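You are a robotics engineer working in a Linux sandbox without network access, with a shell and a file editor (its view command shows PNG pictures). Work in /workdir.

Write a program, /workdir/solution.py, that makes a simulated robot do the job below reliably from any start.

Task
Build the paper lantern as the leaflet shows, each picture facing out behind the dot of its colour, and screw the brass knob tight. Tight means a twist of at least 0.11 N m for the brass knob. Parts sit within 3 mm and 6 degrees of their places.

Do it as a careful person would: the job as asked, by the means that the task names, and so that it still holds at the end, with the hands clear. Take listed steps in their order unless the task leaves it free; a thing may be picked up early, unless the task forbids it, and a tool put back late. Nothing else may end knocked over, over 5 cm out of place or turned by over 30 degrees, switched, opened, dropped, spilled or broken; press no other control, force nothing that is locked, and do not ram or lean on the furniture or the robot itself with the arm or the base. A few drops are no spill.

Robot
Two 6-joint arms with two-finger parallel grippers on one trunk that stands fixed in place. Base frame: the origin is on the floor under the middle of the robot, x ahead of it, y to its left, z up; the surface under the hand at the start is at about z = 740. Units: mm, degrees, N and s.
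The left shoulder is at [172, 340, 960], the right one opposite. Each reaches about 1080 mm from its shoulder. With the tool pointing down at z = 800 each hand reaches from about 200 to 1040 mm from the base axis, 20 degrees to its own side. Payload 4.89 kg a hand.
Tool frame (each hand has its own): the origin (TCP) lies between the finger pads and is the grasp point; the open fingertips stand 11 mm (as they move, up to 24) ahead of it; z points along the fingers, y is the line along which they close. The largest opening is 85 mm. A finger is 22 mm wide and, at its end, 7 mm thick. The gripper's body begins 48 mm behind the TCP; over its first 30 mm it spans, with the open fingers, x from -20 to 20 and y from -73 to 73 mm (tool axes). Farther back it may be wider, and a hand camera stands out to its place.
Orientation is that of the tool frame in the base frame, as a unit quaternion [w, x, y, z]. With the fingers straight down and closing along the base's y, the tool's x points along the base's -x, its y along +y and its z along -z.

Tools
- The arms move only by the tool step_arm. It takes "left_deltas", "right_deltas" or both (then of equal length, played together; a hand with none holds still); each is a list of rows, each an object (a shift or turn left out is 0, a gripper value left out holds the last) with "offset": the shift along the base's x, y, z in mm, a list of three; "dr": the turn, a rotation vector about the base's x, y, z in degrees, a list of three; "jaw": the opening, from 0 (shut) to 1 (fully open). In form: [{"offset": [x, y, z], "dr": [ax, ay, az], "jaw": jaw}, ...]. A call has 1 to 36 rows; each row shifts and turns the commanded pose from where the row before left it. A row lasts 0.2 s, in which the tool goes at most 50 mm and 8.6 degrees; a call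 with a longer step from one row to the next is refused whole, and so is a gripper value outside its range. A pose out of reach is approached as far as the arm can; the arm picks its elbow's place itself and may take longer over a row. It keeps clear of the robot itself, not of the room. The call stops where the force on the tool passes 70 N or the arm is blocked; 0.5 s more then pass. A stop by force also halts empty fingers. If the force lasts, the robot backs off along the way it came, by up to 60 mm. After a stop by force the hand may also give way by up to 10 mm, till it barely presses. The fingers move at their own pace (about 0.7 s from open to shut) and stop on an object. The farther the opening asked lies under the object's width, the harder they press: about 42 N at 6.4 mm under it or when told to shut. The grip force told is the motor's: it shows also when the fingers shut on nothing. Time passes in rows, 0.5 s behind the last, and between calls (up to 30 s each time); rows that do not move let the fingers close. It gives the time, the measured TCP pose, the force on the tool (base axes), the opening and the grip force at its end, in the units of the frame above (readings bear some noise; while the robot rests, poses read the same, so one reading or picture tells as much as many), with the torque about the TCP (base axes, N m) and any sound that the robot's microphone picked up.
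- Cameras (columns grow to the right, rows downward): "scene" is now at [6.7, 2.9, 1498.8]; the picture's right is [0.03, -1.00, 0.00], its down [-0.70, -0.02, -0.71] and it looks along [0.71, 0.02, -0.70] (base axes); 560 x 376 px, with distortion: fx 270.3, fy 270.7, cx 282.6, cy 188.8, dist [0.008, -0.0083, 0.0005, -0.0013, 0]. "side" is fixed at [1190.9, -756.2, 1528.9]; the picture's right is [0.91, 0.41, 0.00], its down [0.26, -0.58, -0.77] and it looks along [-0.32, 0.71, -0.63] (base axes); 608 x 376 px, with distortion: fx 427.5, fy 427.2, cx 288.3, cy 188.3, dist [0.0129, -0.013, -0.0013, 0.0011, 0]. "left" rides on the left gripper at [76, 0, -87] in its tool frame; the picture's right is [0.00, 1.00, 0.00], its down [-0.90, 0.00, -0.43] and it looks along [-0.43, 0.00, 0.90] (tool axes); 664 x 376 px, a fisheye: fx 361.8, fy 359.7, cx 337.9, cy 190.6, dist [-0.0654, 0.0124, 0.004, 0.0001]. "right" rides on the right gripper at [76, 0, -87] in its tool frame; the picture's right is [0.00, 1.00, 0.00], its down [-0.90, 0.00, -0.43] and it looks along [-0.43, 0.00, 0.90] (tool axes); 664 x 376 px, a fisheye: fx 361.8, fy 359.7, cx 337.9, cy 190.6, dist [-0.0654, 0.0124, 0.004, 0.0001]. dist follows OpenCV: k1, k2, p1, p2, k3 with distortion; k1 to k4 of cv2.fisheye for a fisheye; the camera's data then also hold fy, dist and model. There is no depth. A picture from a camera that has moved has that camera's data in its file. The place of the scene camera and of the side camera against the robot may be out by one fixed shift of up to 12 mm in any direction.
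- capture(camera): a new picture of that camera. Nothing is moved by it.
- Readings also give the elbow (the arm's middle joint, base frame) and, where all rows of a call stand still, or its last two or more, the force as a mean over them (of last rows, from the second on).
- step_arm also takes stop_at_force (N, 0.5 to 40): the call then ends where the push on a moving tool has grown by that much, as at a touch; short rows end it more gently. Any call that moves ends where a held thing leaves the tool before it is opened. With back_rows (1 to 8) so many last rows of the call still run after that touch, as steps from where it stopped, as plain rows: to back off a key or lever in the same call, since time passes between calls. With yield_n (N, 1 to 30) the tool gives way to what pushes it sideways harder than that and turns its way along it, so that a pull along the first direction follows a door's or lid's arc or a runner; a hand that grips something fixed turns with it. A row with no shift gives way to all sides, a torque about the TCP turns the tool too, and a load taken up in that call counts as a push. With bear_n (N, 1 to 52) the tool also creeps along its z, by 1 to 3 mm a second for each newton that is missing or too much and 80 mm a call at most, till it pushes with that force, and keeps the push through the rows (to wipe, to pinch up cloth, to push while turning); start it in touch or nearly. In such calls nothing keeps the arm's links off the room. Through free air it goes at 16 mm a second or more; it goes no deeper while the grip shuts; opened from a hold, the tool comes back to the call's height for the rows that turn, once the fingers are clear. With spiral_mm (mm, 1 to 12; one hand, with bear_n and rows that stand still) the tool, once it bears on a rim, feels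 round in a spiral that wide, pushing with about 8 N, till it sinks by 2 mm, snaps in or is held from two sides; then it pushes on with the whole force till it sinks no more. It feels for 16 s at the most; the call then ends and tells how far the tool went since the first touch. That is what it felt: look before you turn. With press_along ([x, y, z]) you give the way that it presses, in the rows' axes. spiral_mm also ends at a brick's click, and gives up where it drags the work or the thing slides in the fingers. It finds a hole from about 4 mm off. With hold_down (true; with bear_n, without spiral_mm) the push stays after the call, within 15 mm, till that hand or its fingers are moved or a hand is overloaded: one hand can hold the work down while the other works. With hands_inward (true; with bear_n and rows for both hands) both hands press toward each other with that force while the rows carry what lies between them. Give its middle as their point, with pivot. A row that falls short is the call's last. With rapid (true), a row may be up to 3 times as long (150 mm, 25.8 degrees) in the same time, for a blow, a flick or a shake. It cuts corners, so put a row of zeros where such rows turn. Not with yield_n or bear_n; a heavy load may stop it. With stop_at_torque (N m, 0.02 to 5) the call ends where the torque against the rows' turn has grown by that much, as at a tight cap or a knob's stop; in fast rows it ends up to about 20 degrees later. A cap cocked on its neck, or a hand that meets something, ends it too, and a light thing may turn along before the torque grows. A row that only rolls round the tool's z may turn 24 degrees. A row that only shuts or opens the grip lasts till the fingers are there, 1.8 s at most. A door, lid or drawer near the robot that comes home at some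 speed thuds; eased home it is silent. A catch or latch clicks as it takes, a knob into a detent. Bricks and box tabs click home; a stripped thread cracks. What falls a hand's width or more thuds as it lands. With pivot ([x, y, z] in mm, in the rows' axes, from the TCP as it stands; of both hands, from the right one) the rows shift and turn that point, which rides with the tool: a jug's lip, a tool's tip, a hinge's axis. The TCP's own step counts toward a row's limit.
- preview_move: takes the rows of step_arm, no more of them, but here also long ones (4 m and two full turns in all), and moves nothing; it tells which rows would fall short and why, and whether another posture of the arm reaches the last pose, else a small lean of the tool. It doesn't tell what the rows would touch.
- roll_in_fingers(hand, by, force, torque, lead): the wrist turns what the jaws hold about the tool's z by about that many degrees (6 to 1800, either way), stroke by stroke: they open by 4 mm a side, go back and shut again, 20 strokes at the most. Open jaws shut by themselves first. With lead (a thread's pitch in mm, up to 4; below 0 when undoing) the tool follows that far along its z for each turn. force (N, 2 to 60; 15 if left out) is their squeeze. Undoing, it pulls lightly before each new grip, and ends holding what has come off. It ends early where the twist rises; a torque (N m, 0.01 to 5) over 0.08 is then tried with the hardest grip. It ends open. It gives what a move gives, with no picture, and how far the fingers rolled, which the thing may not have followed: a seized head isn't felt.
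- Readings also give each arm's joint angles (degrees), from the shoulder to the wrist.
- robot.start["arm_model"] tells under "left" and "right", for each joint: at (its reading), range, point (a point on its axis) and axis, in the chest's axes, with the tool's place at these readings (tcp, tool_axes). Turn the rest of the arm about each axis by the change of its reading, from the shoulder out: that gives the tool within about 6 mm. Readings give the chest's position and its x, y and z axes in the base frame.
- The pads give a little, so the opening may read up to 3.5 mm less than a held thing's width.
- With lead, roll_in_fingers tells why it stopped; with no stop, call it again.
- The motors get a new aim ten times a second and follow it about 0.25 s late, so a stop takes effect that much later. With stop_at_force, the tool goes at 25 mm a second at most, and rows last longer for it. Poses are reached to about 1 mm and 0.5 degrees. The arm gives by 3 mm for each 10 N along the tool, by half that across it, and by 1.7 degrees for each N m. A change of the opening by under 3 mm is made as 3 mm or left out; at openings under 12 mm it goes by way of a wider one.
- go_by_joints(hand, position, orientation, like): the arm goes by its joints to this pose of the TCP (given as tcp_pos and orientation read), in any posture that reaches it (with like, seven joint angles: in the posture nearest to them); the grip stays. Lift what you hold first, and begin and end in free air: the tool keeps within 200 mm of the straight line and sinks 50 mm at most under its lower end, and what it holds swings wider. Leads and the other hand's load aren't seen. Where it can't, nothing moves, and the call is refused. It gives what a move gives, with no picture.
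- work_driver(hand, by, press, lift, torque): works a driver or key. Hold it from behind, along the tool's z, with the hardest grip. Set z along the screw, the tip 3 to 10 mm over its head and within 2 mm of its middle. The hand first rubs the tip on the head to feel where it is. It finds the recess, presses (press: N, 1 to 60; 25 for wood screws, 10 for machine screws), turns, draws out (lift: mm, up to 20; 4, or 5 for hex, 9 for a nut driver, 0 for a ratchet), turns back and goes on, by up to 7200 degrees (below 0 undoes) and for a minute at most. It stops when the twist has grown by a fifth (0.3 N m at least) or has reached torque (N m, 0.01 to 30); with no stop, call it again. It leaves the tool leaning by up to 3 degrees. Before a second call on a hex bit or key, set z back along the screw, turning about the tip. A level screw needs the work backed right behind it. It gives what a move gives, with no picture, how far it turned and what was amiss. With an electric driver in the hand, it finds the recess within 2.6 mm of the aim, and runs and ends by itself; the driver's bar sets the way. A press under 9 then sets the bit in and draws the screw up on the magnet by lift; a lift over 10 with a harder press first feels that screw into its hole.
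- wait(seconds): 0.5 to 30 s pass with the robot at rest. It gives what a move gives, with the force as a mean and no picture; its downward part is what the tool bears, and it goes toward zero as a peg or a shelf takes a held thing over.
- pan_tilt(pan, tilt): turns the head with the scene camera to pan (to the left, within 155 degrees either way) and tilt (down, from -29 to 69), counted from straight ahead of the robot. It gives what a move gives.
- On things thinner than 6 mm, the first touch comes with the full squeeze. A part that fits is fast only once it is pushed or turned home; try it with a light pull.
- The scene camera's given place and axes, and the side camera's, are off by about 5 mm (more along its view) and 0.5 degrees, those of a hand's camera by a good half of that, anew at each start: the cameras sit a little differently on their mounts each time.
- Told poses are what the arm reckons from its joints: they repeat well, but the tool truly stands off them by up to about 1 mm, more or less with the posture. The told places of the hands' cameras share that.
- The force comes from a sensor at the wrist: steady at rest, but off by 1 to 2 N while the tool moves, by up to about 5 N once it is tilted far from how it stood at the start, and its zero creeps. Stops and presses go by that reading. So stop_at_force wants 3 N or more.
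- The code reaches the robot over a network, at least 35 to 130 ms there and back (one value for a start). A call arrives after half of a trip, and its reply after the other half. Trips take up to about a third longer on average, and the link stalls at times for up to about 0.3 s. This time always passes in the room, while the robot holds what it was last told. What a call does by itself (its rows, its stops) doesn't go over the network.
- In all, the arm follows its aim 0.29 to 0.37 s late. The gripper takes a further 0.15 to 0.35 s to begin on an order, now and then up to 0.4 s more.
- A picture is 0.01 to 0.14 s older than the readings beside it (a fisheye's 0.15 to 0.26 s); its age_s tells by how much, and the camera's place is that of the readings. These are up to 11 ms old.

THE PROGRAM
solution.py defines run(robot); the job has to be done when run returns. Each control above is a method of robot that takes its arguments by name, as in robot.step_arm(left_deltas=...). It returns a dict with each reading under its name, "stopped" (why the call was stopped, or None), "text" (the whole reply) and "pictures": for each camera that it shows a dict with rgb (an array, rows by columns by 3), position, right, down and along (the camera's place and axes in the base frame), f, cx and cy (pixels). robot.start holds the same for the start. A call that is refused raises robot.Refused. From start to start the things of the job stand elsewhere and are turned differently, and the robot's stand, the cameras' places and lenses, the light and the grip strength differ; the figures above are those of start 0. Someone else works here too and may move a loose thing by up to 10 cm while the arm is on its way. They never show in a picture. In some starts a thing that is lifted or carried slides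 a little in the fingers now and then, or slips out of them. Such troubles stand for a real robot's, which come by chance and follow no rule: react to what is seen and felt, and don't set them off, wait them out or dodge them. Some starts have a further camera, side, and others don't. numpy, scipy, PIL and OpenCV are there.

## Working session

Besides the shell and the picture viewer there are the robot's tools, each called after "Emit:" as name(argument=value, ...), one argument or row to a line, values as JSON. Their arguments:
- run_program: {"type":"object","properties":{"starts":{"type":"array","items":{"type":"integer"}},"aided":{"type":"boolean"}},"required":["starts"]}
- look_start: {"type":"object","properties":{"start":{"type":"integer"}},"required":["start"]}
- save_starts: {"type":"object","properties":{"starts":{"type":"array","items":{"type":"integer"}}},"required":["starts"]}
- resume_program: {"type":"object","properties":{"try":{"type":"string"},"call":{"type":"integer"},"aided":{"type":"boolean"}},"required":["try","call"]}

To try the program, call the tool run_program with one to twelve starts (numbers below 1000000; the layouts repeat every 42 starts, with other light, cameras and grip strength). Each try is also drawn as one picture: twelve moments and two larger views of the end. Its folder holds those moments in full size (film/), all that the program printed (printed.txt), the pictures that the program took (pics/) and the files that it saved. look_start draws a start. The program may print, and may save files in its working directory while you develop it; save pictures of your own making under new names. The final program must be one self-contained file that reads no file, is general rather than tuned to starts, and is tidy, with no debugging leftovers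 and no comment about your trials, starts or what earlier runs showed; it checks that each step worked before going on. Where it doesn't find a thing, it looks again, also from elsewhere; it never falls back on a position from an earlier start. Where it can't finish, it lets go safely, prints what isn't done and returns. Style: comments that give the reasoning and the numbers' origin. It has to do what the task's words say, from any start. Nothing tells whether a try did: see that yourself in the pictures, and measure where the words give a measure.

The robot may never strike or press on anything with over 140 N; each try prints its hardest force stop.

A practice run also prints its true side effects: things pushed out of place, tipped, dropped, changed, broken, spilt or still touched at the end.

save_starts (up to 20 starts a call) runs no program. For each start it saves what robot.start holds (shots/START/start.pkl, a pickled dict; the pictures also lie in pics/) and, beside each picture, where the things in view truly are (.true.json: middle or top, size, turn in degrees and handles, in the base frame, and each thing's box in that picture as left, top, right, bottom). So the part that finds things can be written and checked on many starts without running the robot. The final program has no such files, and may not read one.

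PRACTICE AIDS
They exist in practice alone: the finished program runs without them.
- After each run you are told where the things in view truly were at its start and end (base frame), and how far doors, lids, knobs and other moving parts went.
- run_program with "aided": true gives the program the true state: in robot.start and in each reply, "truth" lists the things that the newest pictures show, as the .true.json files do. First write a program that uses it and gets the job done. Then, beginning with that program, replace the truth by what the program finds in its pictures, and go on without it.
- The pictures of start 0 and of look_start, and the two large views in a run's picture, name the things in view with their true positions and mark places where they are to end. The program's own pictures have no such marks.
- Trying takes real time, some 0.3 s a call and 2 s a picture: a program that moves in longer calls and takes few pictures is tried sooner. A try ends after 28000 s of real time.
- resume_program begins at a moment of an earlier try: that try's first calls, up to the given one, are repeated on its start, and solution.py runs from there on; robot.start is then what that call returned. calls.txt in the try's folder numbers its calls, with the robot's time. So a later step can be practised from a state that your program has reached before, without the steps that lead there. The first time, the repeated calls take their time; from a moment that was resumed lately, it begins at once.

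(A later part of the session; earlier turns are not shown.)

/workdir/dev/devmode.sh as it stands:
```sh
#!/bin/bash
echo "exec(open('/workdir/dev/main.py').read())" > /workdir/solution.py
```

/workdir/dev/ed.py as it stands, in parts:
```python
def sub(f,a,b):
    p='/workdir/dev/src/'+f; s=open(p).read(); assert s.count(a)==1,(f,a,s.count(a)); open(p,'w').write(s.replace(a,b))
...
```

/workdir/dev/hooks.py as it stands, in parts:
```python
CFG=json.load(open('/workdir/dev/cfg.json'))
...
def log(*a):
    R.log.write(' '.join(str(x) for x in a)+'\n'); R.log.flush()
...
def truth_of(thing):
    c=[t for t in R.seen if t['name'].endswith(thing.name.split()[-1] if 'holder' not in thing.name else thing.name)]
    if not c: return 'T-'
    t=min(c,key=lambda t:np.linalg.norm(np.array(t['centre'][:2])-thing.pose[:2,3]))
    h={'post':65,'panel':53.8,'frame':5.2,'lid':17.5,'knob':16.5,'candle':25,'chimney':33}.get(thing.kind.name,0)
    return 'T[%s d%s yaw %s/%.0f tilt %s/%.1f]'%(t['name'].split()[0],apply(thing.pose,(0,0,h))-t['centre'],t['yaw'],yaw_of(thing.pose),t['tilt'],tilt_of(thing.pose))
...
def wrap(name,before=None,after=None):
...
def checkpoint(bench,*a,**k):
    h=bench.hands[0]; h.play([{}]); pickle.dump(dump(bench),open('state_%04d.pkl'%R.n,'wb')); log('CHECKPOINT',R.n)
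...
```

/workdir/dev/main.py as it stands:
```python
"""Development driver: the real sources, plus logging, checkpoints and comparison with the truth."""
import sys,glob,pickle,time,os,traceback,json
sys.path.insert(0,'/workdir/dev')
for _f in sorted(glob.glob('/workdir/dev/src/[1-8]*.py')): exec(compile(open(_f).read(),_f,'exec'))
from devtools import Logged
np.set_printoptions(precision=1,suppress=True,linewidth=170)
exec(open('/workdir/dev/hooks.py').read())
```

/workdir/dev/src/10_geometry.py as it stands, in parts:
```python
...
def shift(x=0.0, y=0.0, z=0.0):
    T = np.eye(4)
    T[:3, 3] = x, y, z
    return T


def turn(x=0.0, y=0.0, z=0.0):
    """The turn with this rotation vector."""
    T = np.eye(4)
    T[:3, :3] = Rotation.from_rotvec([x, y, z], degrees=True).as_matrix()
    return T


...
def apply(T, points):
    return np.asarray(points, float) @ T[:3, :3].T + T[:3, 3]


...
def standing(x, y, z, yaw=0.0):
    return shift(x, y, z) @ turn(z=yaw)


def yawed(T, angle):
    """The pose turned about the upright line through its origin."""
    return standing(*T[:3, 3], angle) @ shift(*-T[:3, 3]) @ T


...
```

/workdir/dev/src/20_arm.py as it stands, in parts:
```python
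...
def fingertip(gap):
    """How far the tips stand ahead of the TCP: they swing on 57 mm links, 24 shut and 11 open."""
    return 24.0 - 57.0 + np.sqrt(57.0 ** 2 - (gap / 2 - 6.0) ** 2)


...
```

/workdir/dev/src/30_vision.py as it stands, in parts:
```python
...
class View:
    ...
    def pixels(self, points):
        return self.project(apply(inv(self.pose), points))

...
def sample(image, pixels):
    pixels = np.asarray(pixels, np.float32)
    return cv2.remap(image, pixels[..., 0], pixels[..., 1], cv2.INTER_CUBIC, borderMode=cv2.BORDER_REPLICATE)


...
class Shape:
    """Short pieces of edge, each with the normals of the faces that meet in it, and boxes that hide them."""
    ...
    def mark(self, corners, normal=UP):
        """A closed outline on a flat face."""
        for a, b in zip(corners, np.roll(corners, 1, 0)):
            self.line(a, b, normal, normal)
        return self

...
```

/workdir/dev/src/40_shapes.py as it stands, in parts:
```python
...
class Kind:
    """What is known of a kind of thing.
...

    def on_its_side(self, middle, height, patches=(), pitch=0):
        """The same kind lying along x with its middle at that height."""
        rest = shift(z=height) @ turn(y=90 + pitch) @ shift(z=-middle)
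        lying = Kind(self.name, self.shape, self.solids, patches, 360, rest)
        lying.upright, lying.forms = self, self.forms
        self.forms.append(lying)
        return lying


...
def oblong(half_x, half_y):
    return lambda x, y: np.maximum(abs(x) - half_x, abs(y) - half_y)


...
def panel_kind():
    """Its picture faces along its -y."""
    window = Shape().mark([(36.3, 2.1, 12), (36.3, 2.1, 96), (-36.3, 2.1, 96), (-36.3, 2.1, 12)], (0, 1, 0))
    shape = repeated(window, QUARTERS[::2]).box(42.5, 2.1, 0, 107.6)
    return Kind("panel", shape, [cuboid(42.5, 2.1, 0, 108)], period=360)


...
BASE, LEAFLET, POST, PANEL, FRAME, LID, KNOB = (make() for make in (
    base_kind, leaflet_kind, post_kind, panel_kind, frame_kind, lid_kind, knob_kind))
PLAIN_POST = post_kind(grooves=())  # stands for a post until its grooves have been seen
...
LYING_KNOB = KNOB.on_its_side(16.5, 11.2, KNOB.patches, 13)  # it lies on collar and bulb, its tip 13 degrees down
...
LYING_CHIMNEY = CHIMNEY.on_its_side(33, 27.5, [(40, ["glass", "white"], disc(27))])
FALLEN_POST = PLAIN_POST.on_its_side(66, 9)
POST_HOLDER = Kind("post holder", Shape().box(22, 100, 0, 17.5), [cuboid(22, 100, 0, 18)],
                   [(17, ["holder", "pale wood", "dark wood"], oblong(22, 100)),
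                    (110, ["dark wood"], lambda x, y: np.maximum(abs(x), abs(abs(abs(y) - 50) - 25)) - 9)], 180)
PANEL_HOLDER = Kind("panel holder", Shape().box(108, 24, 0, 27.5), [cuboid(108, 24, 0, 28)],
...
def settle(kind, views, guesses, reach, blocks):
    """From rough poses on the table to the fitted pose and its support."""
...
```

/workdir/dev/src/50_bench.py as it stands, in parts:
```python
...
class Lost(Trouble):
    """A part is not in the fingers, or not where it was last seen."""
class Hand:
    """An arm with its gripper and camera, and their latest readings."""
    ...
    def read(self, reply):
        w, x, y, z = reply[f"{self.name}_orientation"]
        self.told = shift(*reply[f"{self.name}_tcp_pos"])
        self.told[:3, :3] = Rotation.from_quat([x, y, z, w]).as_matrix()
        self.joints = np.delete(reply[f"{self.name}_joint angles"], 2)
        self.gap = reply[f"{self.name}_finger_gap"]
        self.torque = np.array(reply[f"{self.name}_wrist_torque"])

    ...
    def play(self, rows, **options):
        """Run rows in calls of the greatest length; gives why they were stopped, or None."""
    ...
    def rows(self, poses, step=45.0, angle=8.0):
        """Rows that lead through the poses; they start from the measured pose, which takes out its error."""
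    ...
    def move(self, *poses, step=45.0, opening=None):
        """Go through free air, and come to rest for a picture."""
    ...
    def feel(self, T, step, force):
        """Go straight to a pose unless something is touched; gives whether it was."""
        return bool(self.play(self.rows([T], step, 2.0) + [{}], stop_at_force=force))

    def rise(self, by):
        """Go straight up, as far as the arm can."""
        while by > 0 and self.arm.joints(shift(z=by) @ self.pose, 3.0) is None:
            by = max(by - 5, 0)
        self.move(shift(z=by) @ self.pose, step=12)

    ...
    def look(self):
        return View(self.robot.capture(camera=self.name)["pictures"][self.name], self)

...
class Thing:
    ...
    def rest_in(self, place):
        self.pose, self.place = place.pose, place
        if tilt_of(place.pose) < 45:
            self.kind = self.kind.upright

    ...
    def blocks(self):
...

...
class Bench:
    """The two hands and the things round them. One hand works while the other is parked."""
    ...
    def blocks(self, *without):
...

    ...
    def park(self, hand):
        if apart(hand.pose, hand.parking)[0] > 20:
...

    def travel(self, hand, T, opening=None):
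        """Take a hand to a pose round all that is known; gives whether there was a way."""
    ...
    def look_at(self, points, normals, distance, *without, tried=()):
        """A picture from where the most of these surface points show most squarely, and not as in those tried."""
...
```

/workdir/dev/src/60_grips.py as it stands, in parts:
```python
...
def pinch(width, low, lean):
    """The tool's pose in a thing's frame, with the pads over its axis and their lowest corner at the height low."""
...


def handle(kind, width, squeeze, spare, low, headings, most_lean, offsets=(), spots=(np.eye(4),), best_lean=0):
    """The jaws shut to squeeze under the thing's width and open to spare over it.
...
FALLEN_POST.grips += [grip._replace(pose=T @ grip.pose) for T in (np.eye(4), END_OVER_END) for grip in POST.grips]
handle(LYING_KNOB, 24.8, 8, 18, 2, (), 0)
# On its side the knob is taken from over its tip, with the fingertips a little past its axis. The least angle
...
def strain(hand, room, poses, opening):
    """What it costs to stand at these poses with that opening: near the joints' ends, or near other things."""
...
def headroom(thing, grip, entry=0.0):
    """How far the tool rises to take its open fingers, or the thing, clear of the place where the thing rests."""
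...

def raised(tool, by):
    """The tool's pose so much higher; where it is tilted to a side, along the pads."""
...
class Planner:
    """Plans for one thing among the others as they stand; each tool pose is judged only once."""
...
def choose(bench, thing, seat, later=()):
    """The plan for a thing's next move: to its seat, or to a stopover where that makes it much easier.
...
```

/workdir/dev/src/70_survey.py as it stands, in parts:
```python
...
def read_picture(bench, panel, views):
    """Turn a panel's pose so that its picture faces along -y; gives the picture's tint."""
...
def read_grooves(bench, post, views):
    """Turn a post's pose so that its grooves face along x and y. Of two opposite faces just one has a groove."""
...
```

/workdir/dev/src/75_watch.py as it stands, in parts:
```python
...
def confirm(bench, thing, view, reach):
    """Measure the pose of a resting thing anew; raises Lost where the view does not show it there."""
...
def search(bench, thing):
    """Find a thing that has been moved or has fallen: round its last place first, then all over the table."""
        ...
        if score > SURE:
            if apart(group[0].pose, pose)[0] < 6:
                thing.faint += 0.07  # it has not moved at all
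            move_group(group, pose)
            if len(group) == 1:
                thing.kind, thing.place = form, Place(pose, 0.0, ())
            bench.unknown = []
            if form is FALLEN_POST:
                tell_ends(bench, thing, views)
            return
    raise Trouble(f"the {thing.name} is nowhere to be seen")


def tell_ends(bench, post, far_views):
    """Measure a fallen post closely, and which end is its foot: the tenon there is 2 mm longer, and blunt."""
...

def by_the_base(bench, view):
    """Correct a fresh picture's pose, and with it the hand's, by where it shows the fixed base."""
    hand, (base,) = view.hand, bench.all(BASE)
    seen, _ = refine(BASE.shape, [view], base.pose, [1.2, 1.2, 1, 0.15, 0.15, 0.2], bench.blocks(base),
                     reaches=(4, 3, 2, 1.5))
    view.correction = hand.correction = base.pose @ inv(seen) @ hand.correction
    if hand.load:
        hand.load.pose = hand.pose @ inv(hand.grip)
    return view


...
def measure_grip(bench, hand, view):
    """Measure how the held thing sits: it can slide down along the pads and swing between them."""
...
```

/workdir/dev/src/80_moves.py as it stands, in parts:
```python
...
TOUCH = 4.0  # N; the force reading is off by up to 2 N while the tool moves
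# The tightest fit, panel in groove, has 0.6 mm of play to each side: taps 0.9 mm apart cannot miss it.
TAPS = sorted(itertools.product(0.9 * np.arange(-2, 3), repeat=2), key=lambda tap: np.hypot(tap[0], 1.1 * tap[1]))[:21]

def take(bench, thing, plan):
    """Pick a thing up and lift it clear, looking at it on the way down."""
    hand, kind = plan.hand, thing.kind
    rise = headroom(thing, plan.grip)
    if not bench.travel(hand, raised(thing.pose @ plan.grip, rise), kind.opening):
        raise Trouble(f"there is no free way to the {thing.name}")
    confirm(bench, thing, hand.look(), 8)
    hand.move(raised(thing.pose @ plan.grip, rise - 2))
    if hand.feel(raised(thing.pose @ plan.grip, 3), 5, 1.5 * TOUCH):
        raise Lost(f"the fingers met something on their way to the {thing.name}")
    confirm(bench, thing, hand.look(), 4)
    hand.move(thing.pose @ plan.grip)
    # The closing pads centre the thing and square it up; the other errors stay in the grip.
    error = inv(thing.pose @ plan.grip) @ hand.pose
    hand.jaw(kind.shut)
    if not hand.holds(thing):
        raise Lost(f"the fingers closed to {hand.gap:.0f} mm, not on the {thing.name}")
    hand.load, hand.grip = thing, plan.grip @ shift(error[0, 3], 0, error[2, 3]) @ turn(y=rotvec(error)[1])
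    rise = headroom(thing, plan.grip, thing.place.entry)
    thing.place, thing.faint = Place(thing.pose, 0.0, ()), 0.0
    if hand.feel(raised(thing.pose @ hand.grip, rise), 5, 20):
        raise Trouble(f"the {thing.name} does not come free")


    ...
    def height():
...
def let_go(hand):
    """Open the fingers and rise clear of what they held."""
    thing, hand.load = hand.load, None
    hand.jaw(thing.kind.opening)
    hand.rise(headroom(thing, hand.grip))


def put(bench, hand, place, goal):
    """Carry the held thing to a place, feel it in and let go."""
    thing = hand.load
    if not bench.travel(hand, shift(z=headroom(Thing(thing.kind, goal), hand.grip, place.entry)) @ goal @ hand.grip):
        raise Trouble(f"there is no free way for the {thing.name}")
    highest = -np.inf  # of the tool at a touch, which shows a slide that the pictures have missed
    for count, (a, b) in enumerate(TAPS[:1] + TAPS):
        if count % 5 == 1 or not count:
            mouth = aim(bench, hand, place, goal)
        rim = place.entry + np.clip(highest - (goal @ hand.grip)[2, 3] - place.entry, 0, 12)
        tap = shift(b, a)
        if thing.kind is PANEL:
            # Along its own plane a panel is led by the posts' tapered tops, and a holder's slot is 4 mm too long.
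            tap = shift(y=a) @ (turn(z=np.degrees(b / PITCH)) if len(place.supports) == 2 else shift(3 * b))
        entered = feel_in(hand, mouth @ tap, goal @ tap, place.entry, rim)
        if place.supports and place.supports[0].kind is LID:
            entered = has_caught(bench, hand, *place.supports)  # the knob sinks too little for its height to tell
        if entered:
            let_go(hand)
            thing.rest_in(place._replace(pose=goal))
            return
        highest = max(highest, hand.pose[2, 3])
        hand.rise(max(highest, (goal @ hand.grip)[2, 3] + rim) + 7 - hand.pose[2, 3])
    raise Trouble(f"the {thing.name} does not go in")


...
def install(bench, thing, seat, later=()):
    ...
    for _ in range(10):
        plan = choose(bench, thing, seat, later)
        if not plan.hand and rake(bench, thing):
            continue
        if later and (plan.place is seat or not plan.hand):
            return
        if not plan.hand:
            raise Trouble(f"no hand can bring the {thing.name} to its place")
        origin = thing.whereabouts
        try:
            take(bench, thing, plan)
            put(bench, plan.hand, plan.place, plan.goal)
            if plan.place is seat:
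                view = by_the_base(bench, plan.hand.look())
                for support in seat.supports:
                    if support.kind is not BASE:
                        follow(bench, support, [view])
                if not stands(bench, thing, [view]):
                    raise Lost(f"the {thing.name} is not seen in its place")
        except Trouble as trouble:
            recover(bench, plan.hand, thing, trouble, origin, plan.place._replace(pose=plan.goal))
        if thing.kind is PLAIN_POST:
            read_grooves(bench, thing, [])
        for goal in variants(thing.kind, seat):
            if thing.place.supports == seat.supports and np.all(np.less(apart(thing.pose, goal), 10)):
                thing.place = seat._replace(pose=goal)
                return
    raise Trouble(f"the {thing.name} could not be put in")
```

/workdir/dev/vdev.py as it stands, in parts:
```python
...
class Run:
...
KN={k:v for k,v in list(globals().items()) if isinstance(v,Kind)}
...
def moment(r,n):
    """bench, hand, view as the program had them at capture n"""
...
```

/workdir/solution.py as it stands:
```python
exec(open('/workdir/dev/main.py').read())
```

View /tmp/m.png

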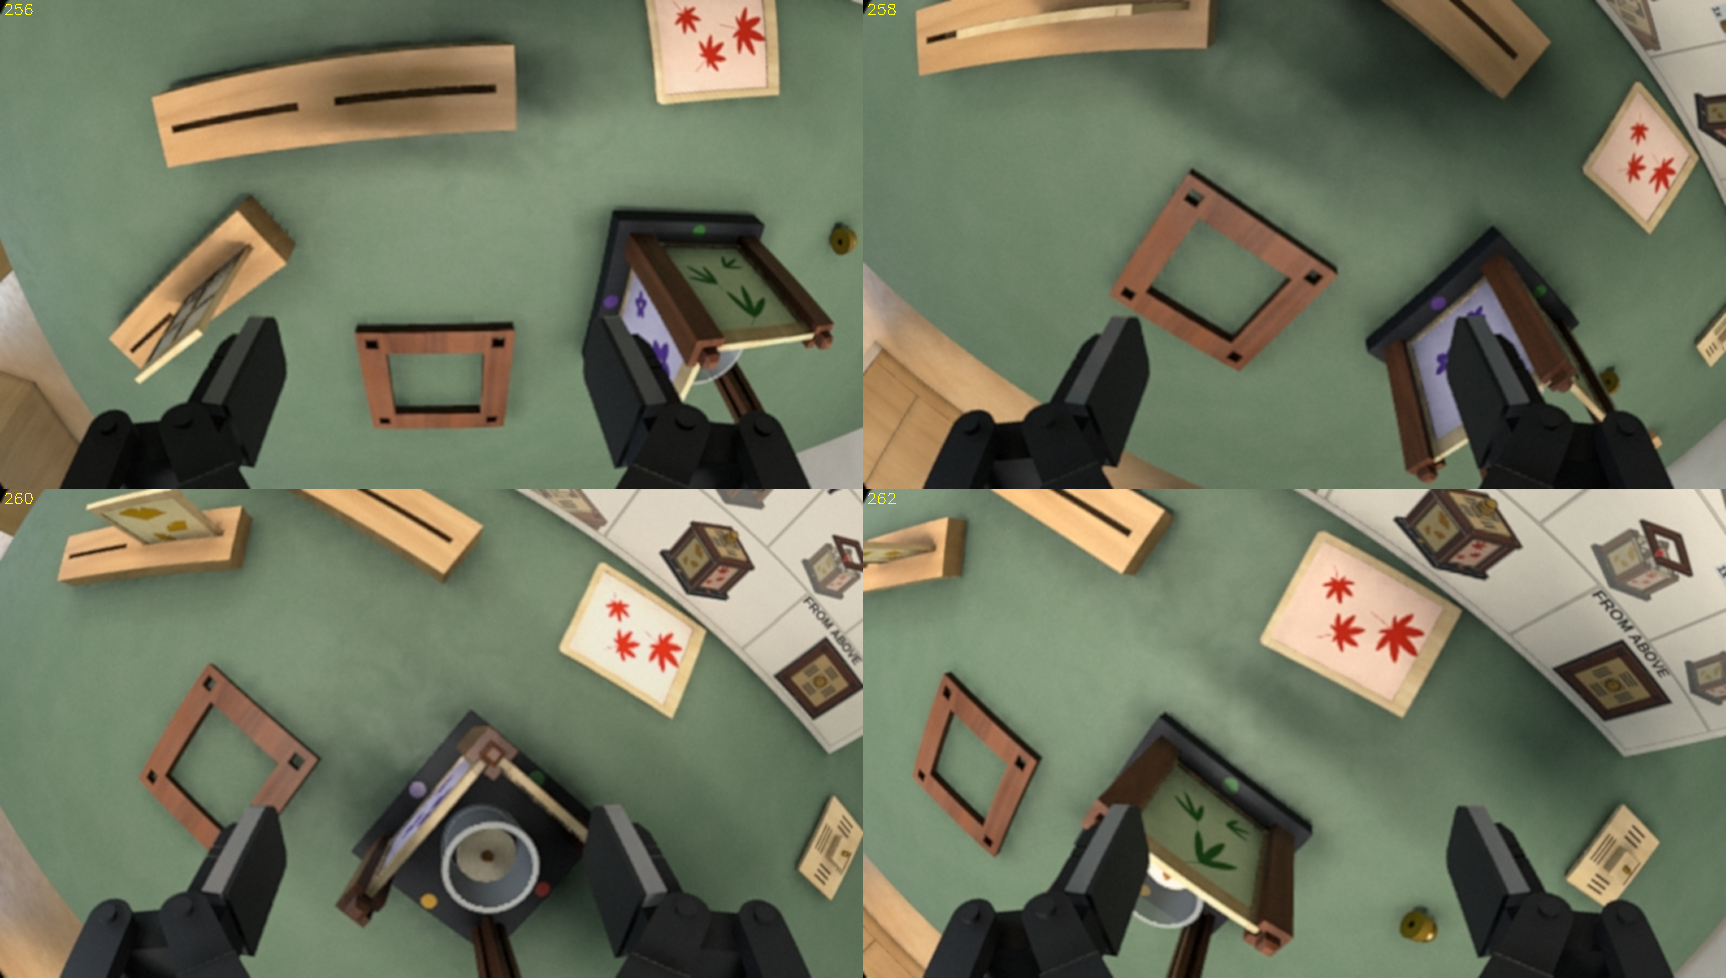

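```bash
cd /workdir/dev; cp -r src src_032; cat > p_flat.py <<'P'
# experiment: can a flat panel be pinched by its edges?
FLAT=Kind("panel",PANEL.shape,PANEL.solids,(),360,shift(z=2.1)@turn(y=90)@turn(z=-90)@shift(z=-54)); FLAT.upright=PANEL
KN['FLAT']=FLAT; NK[FLAT]='FLAT'
handle(FLAT,85,5,0,0.5,(0,180),55)
def measure(bench,panel):
    v=bench.look_at(apply(panel.pose,[(x,-2.2,z) for x in(-42,0,42) for z in (0,54,108)]),UP,220,panel)
    pose,s=settle(FLAT,[v],[yawed(panel.pose@shift(z=54),a)@shift(z=-54) for a in range(-12,13,4)],15,bench.blocks(panel))
    log('measured',six(inv(panel.pose)@pose),s); panel.pose=pose; log(truth_of(panel))
def build(bench,dots,undone):
    bench.unknown=[]
    panel=[p for p in bench.all(PANEL) if p.name=='red panel'][0]; panel.kind=FLAT
    panel.rest_in(Place(standing(504,49,TABLE,102)@FLAT.rest,0.0,()))
    measure(bench,panel)
    flat=panel.pose@inv(FLAT.rest)
    pl=Planner(bench,panel); opts=[]
    for hand in bench.hands:
        for hd in (0,180,90,270):
            for lean in (0,-10,10,-20,20):
                for off in (0,10,20):
                    T=flat@shift(0,-off,0)@turn(z=hd)@pinch(20,4.5,lean)
                    opts.append((strain(hand,pl.rooms[hand],[T,shift(z=60)@T,shift(70)@T],20)+abs(lean)/10+off/10,hand,T))
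    c,hand,T=min(opts,key=lambda o:o[0]); log('drag',c,hand.name,six(inv(flat)@T))
    assert bench.travel(hand,shift(z=60)@T,20)
    hand.move(shift(z=6)@T); log(hand.feel(shift(z=-4)@T,1,3))
    hand.play(hand.rows([shift(60)@hand.pose],step=8),bear_n=3,press_along=[0,0,-1])
    hand.rise(60); panel.rest_in(Place(shift(60)@panel.pose,0.0,()))
    measure(bench,panel)
    checkpoint(bench)
P
echo '{"checkpoints":true,"resume":"032_start1170/cap/0297.state","patch":"/workdir/dev/p_flat.py"}' > cfg.json; ./devmode.sh
```

```text
(no output)
```

Emit:
resume_program(
  try="032_start1170",
  call=298,
  aided=true,
)

```text
start 1170: the program ran to its end; ended at 661 s after 18 calls; force stops 0; side effects: none; picture: runs/033_start1170/film.png
truly, at the start (base frame, mm): battery candle middle [661.0, -143.0, 765.0], turned 54.0 degrees; frosted glass chimney middle [535.0, 15.0, 773.0], turned 50.0 degrees; grooved post middle [820.0, 479.0, 812.0], turned 88.0 degrees; grooved post middle [770.0, 481.0, 812.0], turned -2.0 degrees; grooved post middle [720.0, 484.0, 812.0], turned -92.0 degrees; grooved post middle [670.0, 486.0, 812.0], turned -2.0 degrees; yellow ginkgo panel middle [672.0, -290.0, 800.0], turned 125.0 degrees; red maple panel middle [561.0, -254.0, 800.0], turned 94.0 degrees; green bamboo panel middle [735.0, -378.0, 800.0], turned 125.0 degrees; purple violet panel middle [553.0, -146.0, 800.0], turned 94.0 degrees; top frame middle [792.0, -135.0, 745.0], turned 1.0 degrees; lantern lid middle [492.0, 365.0, 757.0], turned -83.0 degrees; brass knob middle [510.0, 122.0, 751.0], turned -42.0 degrees; panel holder middle [704.0, -334.0, 754.0], turned 125.0 degrees; panel holder middle [557.0, -200.0, 754.0], turned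 94.0 degrees; leaflet middle [355.0, 67.0, 873.0], turned 96.0 degrees
truly, at the end (base frame, mm): battery candle middle [700.0, 50.0, 783.0], turned 95.0 degrees; frosted glass chimney middle [700.0, 49.0, 791.0], turned 69.0 degrees; grooved post middle [748.0, 2.0, 812.0], turned 89.0 degrees; grooved post middle [652.0, 98.0, 812.0], turned -90.0 degrees; grooved post middle [748.0, 98.0, 812.0], turned 180.0 degrees; grooved post middle [652.0, 2.0, 812.0], turned 0.0 degrees; yellow ginkgo panel middle [672.0, -290.0, 800.0], turned 125.0 degrees; red maple panel middle [552.0, 51.0, 742.0], turned 12.0 degrees; green bamboo panel middle [652.0, 50.0, 812.0], turned -91.0 degrees; purple violet panel middle [699.0, 2.0, 812.0], turned 0.0 degrees; top frame middle [792.0, -135.0, 745.0], turned 1.0 degrees; lantern lid middle [492.0, 365.0, 757.0], turned -83.0 degrees; brass knob middle [650.0, 250.0, 751.0], turned 55.0 degrees
The lantern is built and its knob is tight.
calls 315 clock 661 real 36 cpu 6
```

```bash
cd /workdir/dev; grep -av 'tip err' /workdir/runs/033_start1170/log.txt | cut -c1-200
```

```text
#298 t=619  left_deltas=18 rows -> [508.5, 124.9, 845.6] F[-0.3, -0.9, 1.1] T[0.14, -0.08, -0.01] gap 85.3/0.0  
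#299 capture left
measured (0.8 0.0 -0.2|0.0 0.1 -0.0) 0.7444912753645208
T[red d[ 0.9 -0.2  0.1] yaw 12.0/12 tilt 90/90.0]
drag 2.0742033219098195 right (-0.0 -10.0 28.4|127.3 127.3 -0.0)
#300 t=624  left_deltas=18 rows -> [329.8, 429.9, 1130.7] F[0.2, -0.8, 0.2] T[0.13, 0.03, -0.01] gap 85.3/0.1  
#301 t=630  right_deltas=26 rows -> [513.5, 51.9, 828.8] F[1.0, 0.6, -0.5] T[-0.09, 0.13, 0.0] gap 20.4/0.0  
#302 t=632  right_deltas=4 rows -> [515.0, 51.0, 775.2] F[1.1, 0.0, -0.9] T[-0.01, 0.16, 0.01] gap 20.4/0.0  
#303 t=634  right_deltas=12 rows stop_at_force=3 -> [515.0, 50.8, 768.5] F[0.7, 0.5, -0.4] T[-0.09, 0.08, 0.01] gap 20.4/0.1 stopped in row 10 (right hand): TOUCH 
True
#304 t=637  right_deltas=8 rows bear_n=3 press_along=[0, 0, -1] -> [575.7, 51.1, 768.4] F[-0.9, 0.3, 4.4] T[-0.06, 0.09, 0.0] gap 20.4/0.1  
#305 t=639  right_deltas=8 rows -> [575.6, 50.8, 826.7] F[0.9, -0.1, -1.3] T[0.01, 0.13, -0.02] gap 20.4/0.0  
#306 t=642  right_deltas=6 rows -> [594.8, -20.3, 845.7] F[0.7, 0.6, -1.9] T[-0.11, 0.14, 0.0] gap 85.3/0.1  
#307 capture right
measured (-12.0 0.0 3.7|-0.0 -0.2 0.0) 0.7164311214648472
T[red d[ 0.3 -1.1  0.1] yaw 12.0/12 tilt 90/90.0]
#308 t=643  left_deltas=1 rows -> [330.0, 429.9, 1130.7] F[0.0, -0.3, 0.6] T[0.03, 0.0, -0.01] gap 85.3/0.1  
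CHECKPOINT 308
#309 t=648  right_deltas=14 rows -> [723.4, 30.6, 1005.9] F[0.1, 1.1, -1.8] T[-0.07, 0.05, 0.08] gap 85.3/0.0  
#310 capture right
   lantern (-0.2 0.4 -0.5|-0.0 -0.0 -0.0) sup 0.89
#311 t=651  right_deltas=6 rows -> [665.3, 61.2, 1089.5] F[0.7, 1.3, -1.7] T[-0.18, 0.13, 0.02] gap 85.3/0.0  
#312 capture right
   lantern (0.1 0.2 -0.2|-0.0 0.0 -0.0) sup 0.78
#313 t=656  right_deltas=12 rows -> [717.4, -42.7, 1074.0] F[0.3, 2.2, -0.5] T[-0.2, 0.05, 0.12] gap 85.3/0.0  
#314 capture right
   lantern (-0.2 1.1 -0.2|-0.0 0.0 0.0) sup 0.78
   follow post True moved (-0.1 0.1 0.0|0.0 0.1 -0.2) off (-0.1 -0.1 0.0|-0.1 0.2 0.2) sup 0.73 0.73 T[grooved d[ 0.3 -0.9  0. ] yaw 89.0/90 tilt 0/0.2]
   follow post True moved (0.2 -0.3 0.0|-0.0 0.1 -0.4) off (-0.1 0.1 0.0|0.0 -0.1 0.3) sup 0.75 0.75 T[grooved d[ 0.6 -0.6  0. ] yaw -90.0/-90 tilt 0/0.1]
   follow post True moved (0.1 0.0 0.1|-0.0 -0.1 0.2) off (0.2 0.0 0.1|-0.1 0.2 0.5) sup 0.80 0.80 T[grooved d[ 0.2 -1.   0.1] yaw 180.0/-180 tilt 0/0.2]
   follow post True moved (0.0 0.2 0.0|-0.1 0.1 0.1) off (-0.2 -0.2 0.1|-0.1 -0.2 0.5) sup 0.72 0.72 T[grooved d[-0.  -0.8  0.1] yaw 0.0/0 tilt 0/0.2]
   follow green panel True moved (0.0 -0.1 0.1|0.1 -0.0 -0.8) off (0.0 -0.1 0.1|0.0 -0.0 -1.0) sup 0.73 0.73 T[green d[ 0.3 -0.8 -0.6] yaw -91.0/-91 tilt 0/0.0]
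   follow yellow panel True moved (0.1 0.1 -0.0|-0.0 0.0 -0.7) off (0.5 0.2 -0.0|-0.0 0.0 -0.7) sup 0.76 0.76 T[yellow d[ 0.1 -1.  -0.2] yaw 125.0/125 tilt 0/0.0]
   follow purple panel True moved (-0.5 -0.2 0.1|-0.1 -0.2 0.2) off (-0.5 -0.3 0.1|-0.1 -0.2 0.2) sup 0.78 0.78 T[purple d[ 0.7 -1.1 -0.6] yaw 0.0/0 tilt 0/0.2]
   follow frame True moved (-0.1 -0.1 -0.0|-0.1 -0.1 -0.1) off (-0.1 -0.1 -0.0|-0.1 -0.1 -0.1) sup 0.94 0.94 T[top d[ 0.6 -1.6  0.2] yaw 1.0/1 tilt 0/0.2]
   follow lid True moved (1.0 -0.7 -0.1|0.1 -0.0 0.1) off (1.0 -0.7 -0.1|0.1 -0.0 0.1) sup 0.80 0.80 T[lantern d[ 2.4 -1.7  0.4] yaw -83.0/6 tilt 0/0.1]
#315 t=661  right_deltas=19 rows -> [330.5, -431.1, 1130.2] F[1.2, 0.5, -0.6] T[-0.06, 0.18, 0.01] gap 85.3/0.0  
```

```bash
cd /workdir/dev; sed -n '305,312p' /workdir/runs/033_start1170/calls.txt; cat > p_flat.py <<'P'
FLAT=Kind("panel",PANEL.shape,PANEL.solids,(),360,shift(z=2.1)@turn(y=90)@turn(z=-90)@shift(z=-54)); FLAT.upright=PANEL
KN['FLAT']=FLAT; NK[FLAT]='FLAT'
handle(FLAT,85,5,0,0.5,(0,180),55)
def build(bench,dots,undone):
    panel=[p for p in bench.things if p.name=='red panel'][0]
    plan=choose(bench,panel,None); hand=plan.hand
    level=panel.pose@plan.grip; log('level',six(inv(panel.pose@inv(FLAT.rest))@level))
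    out=level[:3,1]; tip=apply(level,(0,OPEN/2,fingertip(OPEN)))
    def rolled(a,by,z): return shift(*tip+by*out+z*UP)@turn(*a*np.cross(UP,out))@shift(*-tip)@level
    assert bench.travel(hand,rolled(6,4,60),OPEN)
    confirm(bench,panel,hand.look(),8)
    hand.move(rolled(6,4,6)); hand.look(); log(hand.feel(rolled(6,4,-4),1,3)); z=(hand.pose-rolled(6,4,0))[2,3]; log('z',z)
    hand.play(hand.rows([rolled(6,-3,z),rolled(0,-6,z)],step=1.5,angle=1)+[{},{}],bear_n=3,press_along=[0,0,-1])
    log(six(inv(rolled(0,-6,0))@hand.pose)); hand.look()
    hand.jaw(80); log('gap',hand.gap); hand.look()
    hand.rise(60); hand.look()
    panel.pose=shift(*-6*out)@panel.pose; hand.load,hand.grip=panel,plan.grip
    checkpoint(bench)
    put(bench,hand,plan.place,plan.goal)
    hand.look()
inspect=lambda b:None
P
echo '{"checkpoints":true,"resume":"033_start1170/state_0308.pkl","patch":"/workdir/dev/p_flat.py"}' > cfg.json
```

```text
305 637.0 s step_arm
306 639.4 s step_arm
307 642.1 s step_arm
308 642.2 s capture
309 643.3 s step_arm
310 648.0 s step_arm
311 648.1 s capture
312 651.2 s step_arm
```

Emit:
resume_program(
  try="033_start1170",
  call=309,
  aided=true,
)

```text
start 1170: the program ran to its end; ended at 694 s after 23 calls; force stops 0; side effects: none; picture: runs/034_start1170/film.png
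truly, at the start (base frame, mm): battery candle middle [661.0, -143.0, 765.0], turned 54.0 degrees; frosted glass chimney middle [535.0, 15.0, 773.0], turned 50.0 degrees; grooved post middle [820.0, 479.0, 812.0], turned 88.0 degrees; grooved post middle [770.0, 481.0, 812.0], turned -2.0 degrees; grooved post middle [720.0, 484.0, 812.0], turned -92.0 degrees; grooved post middle [670.0, 486.0, 812.0], turned -2.0 degrees; yellow ginkgo panel middle [672.0, -290.0, 800.0], turned 125.0 degrees; red maple panel middle [561.0, -254.0, 800.0], turned 94.0 degrees; green bamboo panel middle [735.0, -378.0, 800.0], turned 125.0 degrees; purple violet panel middle [553.0, -146.0, 800.0], turned 94.0 degrees; top frame middle [792.0, -135.0, 745.0], turned 1.0 degrees; lantern lid middle [492.0, 365.0, 757.0], turned -83.0 degrees; brass knob middle [510.0, 122.0, 751.0], turned -42.0 degrees; panel holder middle [704.0, -334.0, 754.0], turned 125.0 degrees; panel holder middle [557.0, -200.0, 754.0], turned 94.0 degrees; leaflet middle [355.0, 67.0, 873.0], turned 96.0 degrees
truly, at the end (base frame, mm): frosted glass chimney middle [700.0, 49.0, 791.0], turned 69.0 degrees; grooved post middle [748.0, 2.0, 812.0], turned 89.0 degrees; grooved post middle [652.0, 98.0, 812.0], turned -90.0 degrees; grooved post middle [748.0, 98.0, 812.0], turned 180.0 degrees; grooved post middle [652.0, 2.0, 812.0], turned 0.0 degrees; yellow ginkgo panel middle [672.0, -290.0, 800.0], turned 125.0 degrees; red maple panel middle [560.0, -256.0, 800.0], turned -86.0 degrees; green bamboo panel middle [652.0, 50.0, 812.0], turned -91.0 degrees; purple violet panel middle [699.0, 2.0, 812.0], turned 0.0 degrees; top frame middle [792.0, -135.0, 745.0], turned 1.0 degrees; lantern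 lid middle [492.0, 365.0, 757.0], turned -83.0 degrees; brass knob middle [650.0, 250.0, 751.0], turned 55.0 degrees
The lantern is built and its knob is tight.
calls 331 clock 694 real 44 cpu 2
```

```bash
cd /workdir/dev; grep -av 'tip err' /workdir/runs/034_start1170/log.txt | cut -c1-200
```

```text
== choose red panel [563.6  -2.7 742.1]  right lean 55 cost 6.0 [ 561.4 -255.8  746. ] 0.4s
level (1.0 0.0 15.6|0.0 -145.0 0.0)
#309 t=648  right_deltas=18 rows -> [547.2, 50.1, 820.2] F[1.6, -1.0, -0.4] T[0.07, 0.21, -0.14] gap 85.3/0.1  
#310 capture right
   confirm red panel (0.3 0.0 0.2|-0.0 -0.0 0.0) sup 0.75 T[red d[ 0.5 -0.9  0.1] yaw 12.0/12 tilt 90/90.0]
#311 t=650  right_deltas=4 rows -> [547.3, 50.2, 766.5] F[1.6, -1.1, 0.1] T[0.13, 0.23, -0.14] gap 85.3/0.1  
#312 capture right
#313 t=653  right_deltas=11 rows stop_at_force=3 -> [547.3, 50.4, 760.2] F[1.4, -0.4, 0.3] T[-0.01, 0.2, -0.12] gap 85.3/0.5 stopped in row 10 (right hand): TOUCH 
True
z -0.3915957123223279
#314 t=656  right_deltas=14 rows bear_n=3 press_along=[0, 0, -1] -> [558.1, 51.9, 755.6] F[0.5, -2.0, 5.3] T[0.05, 0.32, -0.17] gap 85.3/0.2  
(-0.0 0.1 0.7|-0.1 0.0 0.3)
#315 capture right
#316 t=658  right_deltas=1 rows -> [558.2, 52.4, 756.1] F[-0.3, 0.8, 4.9] T[0.04, 0.15, -0.15] gap 84.8/14.7  
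gap 84.8
#317 capture right
#318 t=660  right_deltas=8 rows -> [558.3, 51.7, 813.9] F[1.5, -0.7, -1.2] T[0.0, 0.17, -0.17] gap 84.8/17.9  
#319 capture right
#320 t=662  left_deltas=1 rows -> [329.9, 430.0, 1130.5] F[0.1, -0.1, 0.4] T[0.01, 0.0, -0.01] gap 85.3/0.1  
CHECKPOINT 320
#321 t=670  right_deltas=34 rows -> [548.2, -257.5, 883.7] F[3.2, 0.6, 2.9] T[-0.08, 0.69, -0.04] gap 84.8/18.0  
#322 capture right
   grip red panel (-0.1 0.2 -11.4|-0.1 -0.0 -0.1) sup 0.64 0.69 T[red d[ -0.3  -0.5 -12.4] yaw -87.0/-87 tilt 0/0.3]
   confirm panel holder (0.8 0.8 -0.0|0.0 0.0 0.6) sup 0.97 T[panel d[  0.2  -1.1 -14. ] yaw 94.0/94 tilt 0/0.0]
#323 t=673  right_deltas=11 rows stop_at_force=4.0 -> [547.9, -256.3, 838.5] F[2.3, 0.3, 2.7] T[-0.07, 0.58, 0.01] gap 84.8/18.3  
#324 t=675  right_deltas=4 rows stop_at_force=4.0 -> [547.1, -256.5, 836.4] F[2.4, 1.1, 2.9] T[-0.12, 0.63, -0.08] gap 84.8/18.0  
#325 t=678  right_deltas=11 rows stop_at_force=4.0 -> [548.2, -255.9, 826.6] F[2.0, 0.9, 3.0] T[-0.11, 0.6, -0.07] gap 84.8/18.0  
#326 t=682  right_deltas=18 rows stop_at_force=6.0 -> [547.9, -257.1, 809.4] F[2.4, 0.8, 3.1] T[-0.1, 0.63, -0.07] gap 84.8/17.7  
#327 t=683  right_deltas=2 rows stop_at_force=6.0 -> [547.9, -257.1, 809.5] F[2.5, 0.8, 3.0] T[-0.11, 0.63, -0.06] gap 84.8/17.7  
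#328 t=685  right_deltas=1 rows -> [547.9, -257.3, 809.9] F[2.2, 0.8, 3.0] T[-0.1, 0.61, -0.07] gap 85.3/0.1  
#329 t=688  right_deltas=8 rows -> [548.1, -257.3, 881.1] F[2.6, 0.7, 2.4] T[-0.09, 0.56, -0.08] gap 85.3/0.0  
#330 capture right
#331 t=694  right_deltas=27 rows -> [330.5, -430.4, 1130.3] F[1.6, 0.4, -0.7] T[-0.06, 0.23, -0.01] gap 85.3/0.1  
```

```bash
cd /workdir/dev; cat ed.py; cat drops.sh; cat > /tmp/e1.py <<'P'
from ed import *
sub('40_shapes.py','''    def on_its_side(self, middle, height, patches=(), pitch=0):
        """The same kind lying along x with its middle at that height."""
        rest = shift(z=height) @ turn(y=90 + pitch) @ shift(z=-middle)''','''    def on_its_side(self, middle, height, patches=(), pitch=0, roll=0):
        """The same kind lying along x with its middle at that height."""
        rest = shift(z=height) @ turn(y=90 + pitch) @ turn(z=roll) @ shift(z=-middle)''')
sub('40_shapes.py','''    window = Shape().mark([(36.3, 2.1, 12), (36.3, 2.1, 96), (-36.3, 2.1, 96), (-36.3, 2.1, 12)], (0, 1, 0))''','''    window = Shape().mark([(36.3, 2.1, 6), (36.3, 2.1, 96), (-36.3, 2.1, 96), (-36.3, 2.1, 6)], (0, 1, 0))''')
sub('40_shapes.py','''FALLEN_POST = PLAIN_POST.on_its_side(66, 9)
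''','''FALLEN_POST = PLAIN_POST.on_its_side(66, 9)
FALLEN_PANEL = PANEL.on_its_side(54, 2.1, [(4, ["pale wood", "white", "glass", "holder", "other"], oblong(54, 42.5))],
                                 roll=-90)
''')
sub('60_grips.py','''handle(LYING_KNOB, 24.8''','''handle(FALLEN_PANEL, 85, 5, 0, 0.5, (0, 180), 55)
handle(LYING_KNOB, 24.8''')
P
./py /tmp/e1.py; cat > t_mg.py <<'P'
exec(open('/workdir/dev/vdev.py').read())
import re
KN['FLAT']=FALLEN_PANEL
for d in sorted(glob.glob('/workdir/runs/032_*'))+glob.glob('/workdir/runs/034_*'):
    r=Run(os.path.basename(d)); L=open(d+'/log.txt',errors='ignore').read().split('\n'); out=[]
    for i,l in enumerate(L):
        if l.startswith('   grip') and 'panel' in l:
            n=[int(m.group(1)) for k in L[i-3:i] for m in [re.match(r'#(\d+) capture',k)] if m][-1]
            b,h,v=moment(r,n); t=h.load; old=re.search(r'd\[(.*?)\]',l)
            measure_grip(b,h,v)
            tr=[x for x in v.truth or [] if x['name'].startswith(t.name.split()[0])]
            if tr: out.append('%s>%.1f'%(old.group(1).split()[-1],(apply(t.pose,(0,0,53.8))-tr[0]['centre'])[2]))
    print(r.name,*out)
P
./py t_mg.py
```

```text
def sub(f,a,b):
    p='/workdir/dev/src/'+f; s=open(p).read(); assert s.count(a)==1,(f,a,s.count(a)); open(p,'w').write(s.replace(a,b))
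def rep(f,start,end,new):
    p='/workdir/dev/src/'+f; s=open(p).read(); a=s.index(start); b=s.index(end,a) if end else len(s); open(p,'w').write(s[:a]+new+s[b:])
#!/bin/bash
for d in /workdir/runs/$1*; do echo "--- $d"; grep -h -E 'DROP|GAVE|found|== choose|ends|find_post|!! (take|put|tell|search)|leant|RAKE' $d/log.txt | awk '/DROP/{p=1} p' | sed -e 's/T\[[a-z]* d/d/' -e 's/  */ /g' | cut -c1-${2:-120}; done
032_start1134 -0.5>-0.5 -0.2>-0.2 -0.2>-0.2 0.3>0.3
032_start1161 0.>0.0 0.3>0.3 0.4>0.4 0.3>0.3 0.5>0.5
032_start1162 0.8>0.8 0.>0.0 -0.1>-0.1 -0.2>-0.2
032_start1169 1.3>1.3 -0.9>-0.9 -0.4>-0.4 -2.9>-2.9 -0.1>-0.1
032_start1170 0.1>0.1 -0.4>-0.4
032_start1172 0.4>0.4 0.3>0.3 -0.7>-0.7 -0.1>-0.1
032_start1174 -0.1>-0.1 -0.5>-0.5 0.1>0.1 0.1>0.1 -0.6>-0.6 -1.4>-1.4 -1.4>-1.4 -3.1>-3.1
032_start1175 0.4>0.4 -0.3>-0.3 0.5>0.5 -0.7>-0.7
034_start1170 -12.4>-0.2
```

```bash
cd /workdir/dev; cat > /tmp/e2.py <<'P'
from ed import *
sub('80_moves.py','''def take(bench, thing, plan):''','''def straddle(hand, panel, grip):
    """Get the open jaws, which are only 0.3 mm wider than it, round a panel that lies flat.

    The hand is tilted, so that one finger comes down beside the panel. That one pushes the
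    panel along while the hand rolls level about its tip, and so the other one just clears the far edge."""
    level = panel.pose @ grip
    out, tip = level[:3, 1], apply(level, (0, OPEN / 2, fingertip(OPEN)))

    def tilted(angle, aside, height=0.0):
        return shift(*tip + aside * out + height * UP) @ turn(*angle * np.cross(UP, out)) @ shift(*-tip) @ level

    hand.move(tilted(6, 3, 6))
    hand.feel(tilted(6, 3, -4), 1, PRESS)
    height = (hand.pose - tilted(6, 3))[2, 3]
    slide(hand, [tilted(6, -3, height), tilted(0, -5, height)], 1.5)
    panel.pose = shift(*-5 * out) @ panel.pose


def slide(hand, poses, step):
    """Go through the poses with the fingertips pressing lightly on what is under them."""
    if hand.play([{}] + hand.rows(poses, step, step / 1.5) + [{}, {}], bear_n=PRESS, press_along=[0, 0, -1]):
        raise Lost("the sliding fingers met something")


def take(bench, thing, plan):''')
sub('80_moves.py','''    if hand.feel(raised(thing.pose @ plan.grip, 3), 5, 1.5 * TOUCH):''','''    if hand.feel(raised(thing.pose @ plan.grip, 8 if kind is FALLEN_PANEL else 3), 5, 1.5 * TOUCH):''')
sub('80_moves.py','''    hand.move(thing.pose @ plan.grip)
    # The closing''','''    if kind is FALLEN_PANEL:
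        straddle(hand, thing, plan.grip)
    else:
        hand.move(thing.pose @ plan.grip)
    # The closing''')
sub('80_moves.py','''# The tightest fit''','''PRESS = 3.0  # N; the least that the robot can feel for and keep up
# The tightest fit''')
sub('80_moves.py','''    hand.jaw(thing.kind.opening)
    hand.rise(headroom(thing, hand.grip))''','''    hand.jaw(thing.kind.opening)
    if thing.kind is FALLEN_PANEL:
        hand.move(shift(*-8 * thing.pose[:3, 1]) @ hand.pose)  # the open jaws would still rub on its edges
    hand.rise(headroom(thing, hand.grip))''')
sub('80_moves.py','''        if thing.kind is PANEL:
            # Along''','''        if thing.kind.upright is PANEL:
            # Along''')
sub('80_moves.py','''        origin = thing.whereabouts
        try:
            take(bench, thing, plan)''','''        origin, form = thing.whereabouts, thing.kind
        try:
            take(bench, thing, plan)''')
sub('80_moves.py','''            read_grooves(bench, thing, [])
''','''            read_grooves(bench, thing, [])
        elif (form, thing.kind) == (FALLEN_PANEL, PANEL):
            read_picture(bench, thing, [])
''')
sub('75_watch.py','''                tell_ends(bench, thing, views)
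''','''                tell_ends(bench, thing, views)
            elif form is FALLEN_PANEL:
                tell_top(bench, thing)
''')
sub('75_watch.py','''def by_the_base(''','''def tell_top(bench, panel):
    """Tell which end of a fallen panel is its top: there the rim is still wood where the other end shows paper."""
    strips = np.array([[(x, -2.1, z) for x in range(-30, 31, 3)] for z in (3, 9, 99, 105)])
    view = bench.look_at(apply(panel.pose, strips.reshape(-1, 3)), UP, 220, panel)
    confirm(bench, panel, view, 6)
    tints = np.median(sample(view.tints, view.pixels(apply(panel.pose, strips))), 1)
    if np.linalg.norm(tints[1] - tints[0]) < np.linalg.norm(tints[2] - tints[3]):
        panel.pose = panel.pose @ shift(z=107.6) @ turn(y=180)


def by_the_base(''')
P
./py /tmp/e2.py
cat > p_drop.py <<'P'
# practice only: let things fall on purpose to try the recovery
import random
rng=random.Random(os.getcwd()[-4:])
TODROP=dict(CFG['drop']); DROPPED=[]
def due(t): return t and TODROP.get(t.name.split()[-1]) and t not in DROPPED and t is STATE.get('now')
def mark(t): TODROP[t.name.split()[-1]]-=1; DROPPED.append(t)
_travel=Bench.travel
def travel(b,hand,T,opening=None):
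    t=hand.load
    if due(t):
        mark(t)
        b.park(b.hands[hand is b.hands[0]]); hand.correction=np.eye(4); rows=hand.rows(b.way(hand,T)); k=rng.randrange(max(len(rows)-4,1))
        rows=rows[:k+4][:35]; rows[min(k,31)]['jaw']=min((t.kind.width+9)/85,1); log('DROP',t.name,'row',k); hand.play(rows+[{'jaw':t.kind.shut/85}])
    return _travel(b,hand,T,opening)
Bench.travel=travel
_feel2=Hand.feel
def feel2(hand,T,step,force):
    t=hand.load
    if force==20 and due(t) and rng.random()<CFG.get('lift',0):
        mark(t); rows=hand.rows([T],5); k=rng.randrange(4,len(rows)); rows[k]['jaw']=min((t.kind.width+9)/85,1); log('DROP',t.name,'lift',k); hand.play(rows+[{},{},{},{'jaw':t.kind.shut/85}])
    return _feel2(hand,T,step,force)
Hand.feel=feel2
_install=install
def install(b,t,seat,later=()):
    if t.name.split()[-1] in CFG['skip']: return
    STATE['now']=t
    try: _install(b,t,seat,later)
    except Trouble as e:
        print('GAVE UP',t.name,e); log('GAVE UP',t.name,e,truth_of(t))
        if t.name in('post','frame','lid') or any(h.load for h in b.hands): raise
        b.unknown=[]; t.pose=shift(2000)@t.pose
screw=inspect=lambda *a:None
P
cat >> hooks.py <<'P'
wrap('tell_top',after=lambda r,p,dt,b,t:log('   top',truth_of(t)))
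P
sed -i "s/c=\[t for t in R.seen if t\['name'\].endswith(thing.name.split()\[-1\] if 'holder' not in thing.name else thing.name)\]/c=[t for t in R.seen if t['name'].endswith(thing.name.split()[-1] if 'holder' not in thing.name else thing.name)]\n    if thing.name.split()[0] in HUES: c=[t for t in c if t['name'].startswith(thing.name.split()[0])]/" hooks.py
echo '{"checkpoints":true,"patch":"/workdir/dev/p_drop.py","drop":{"panel":4},"lift":0.3,"skip":["frame","lid","knob"]}' > cfg.json; ./py -c "exec(open('vdev.py').read()); print('ok')"
```

```text
ok
```

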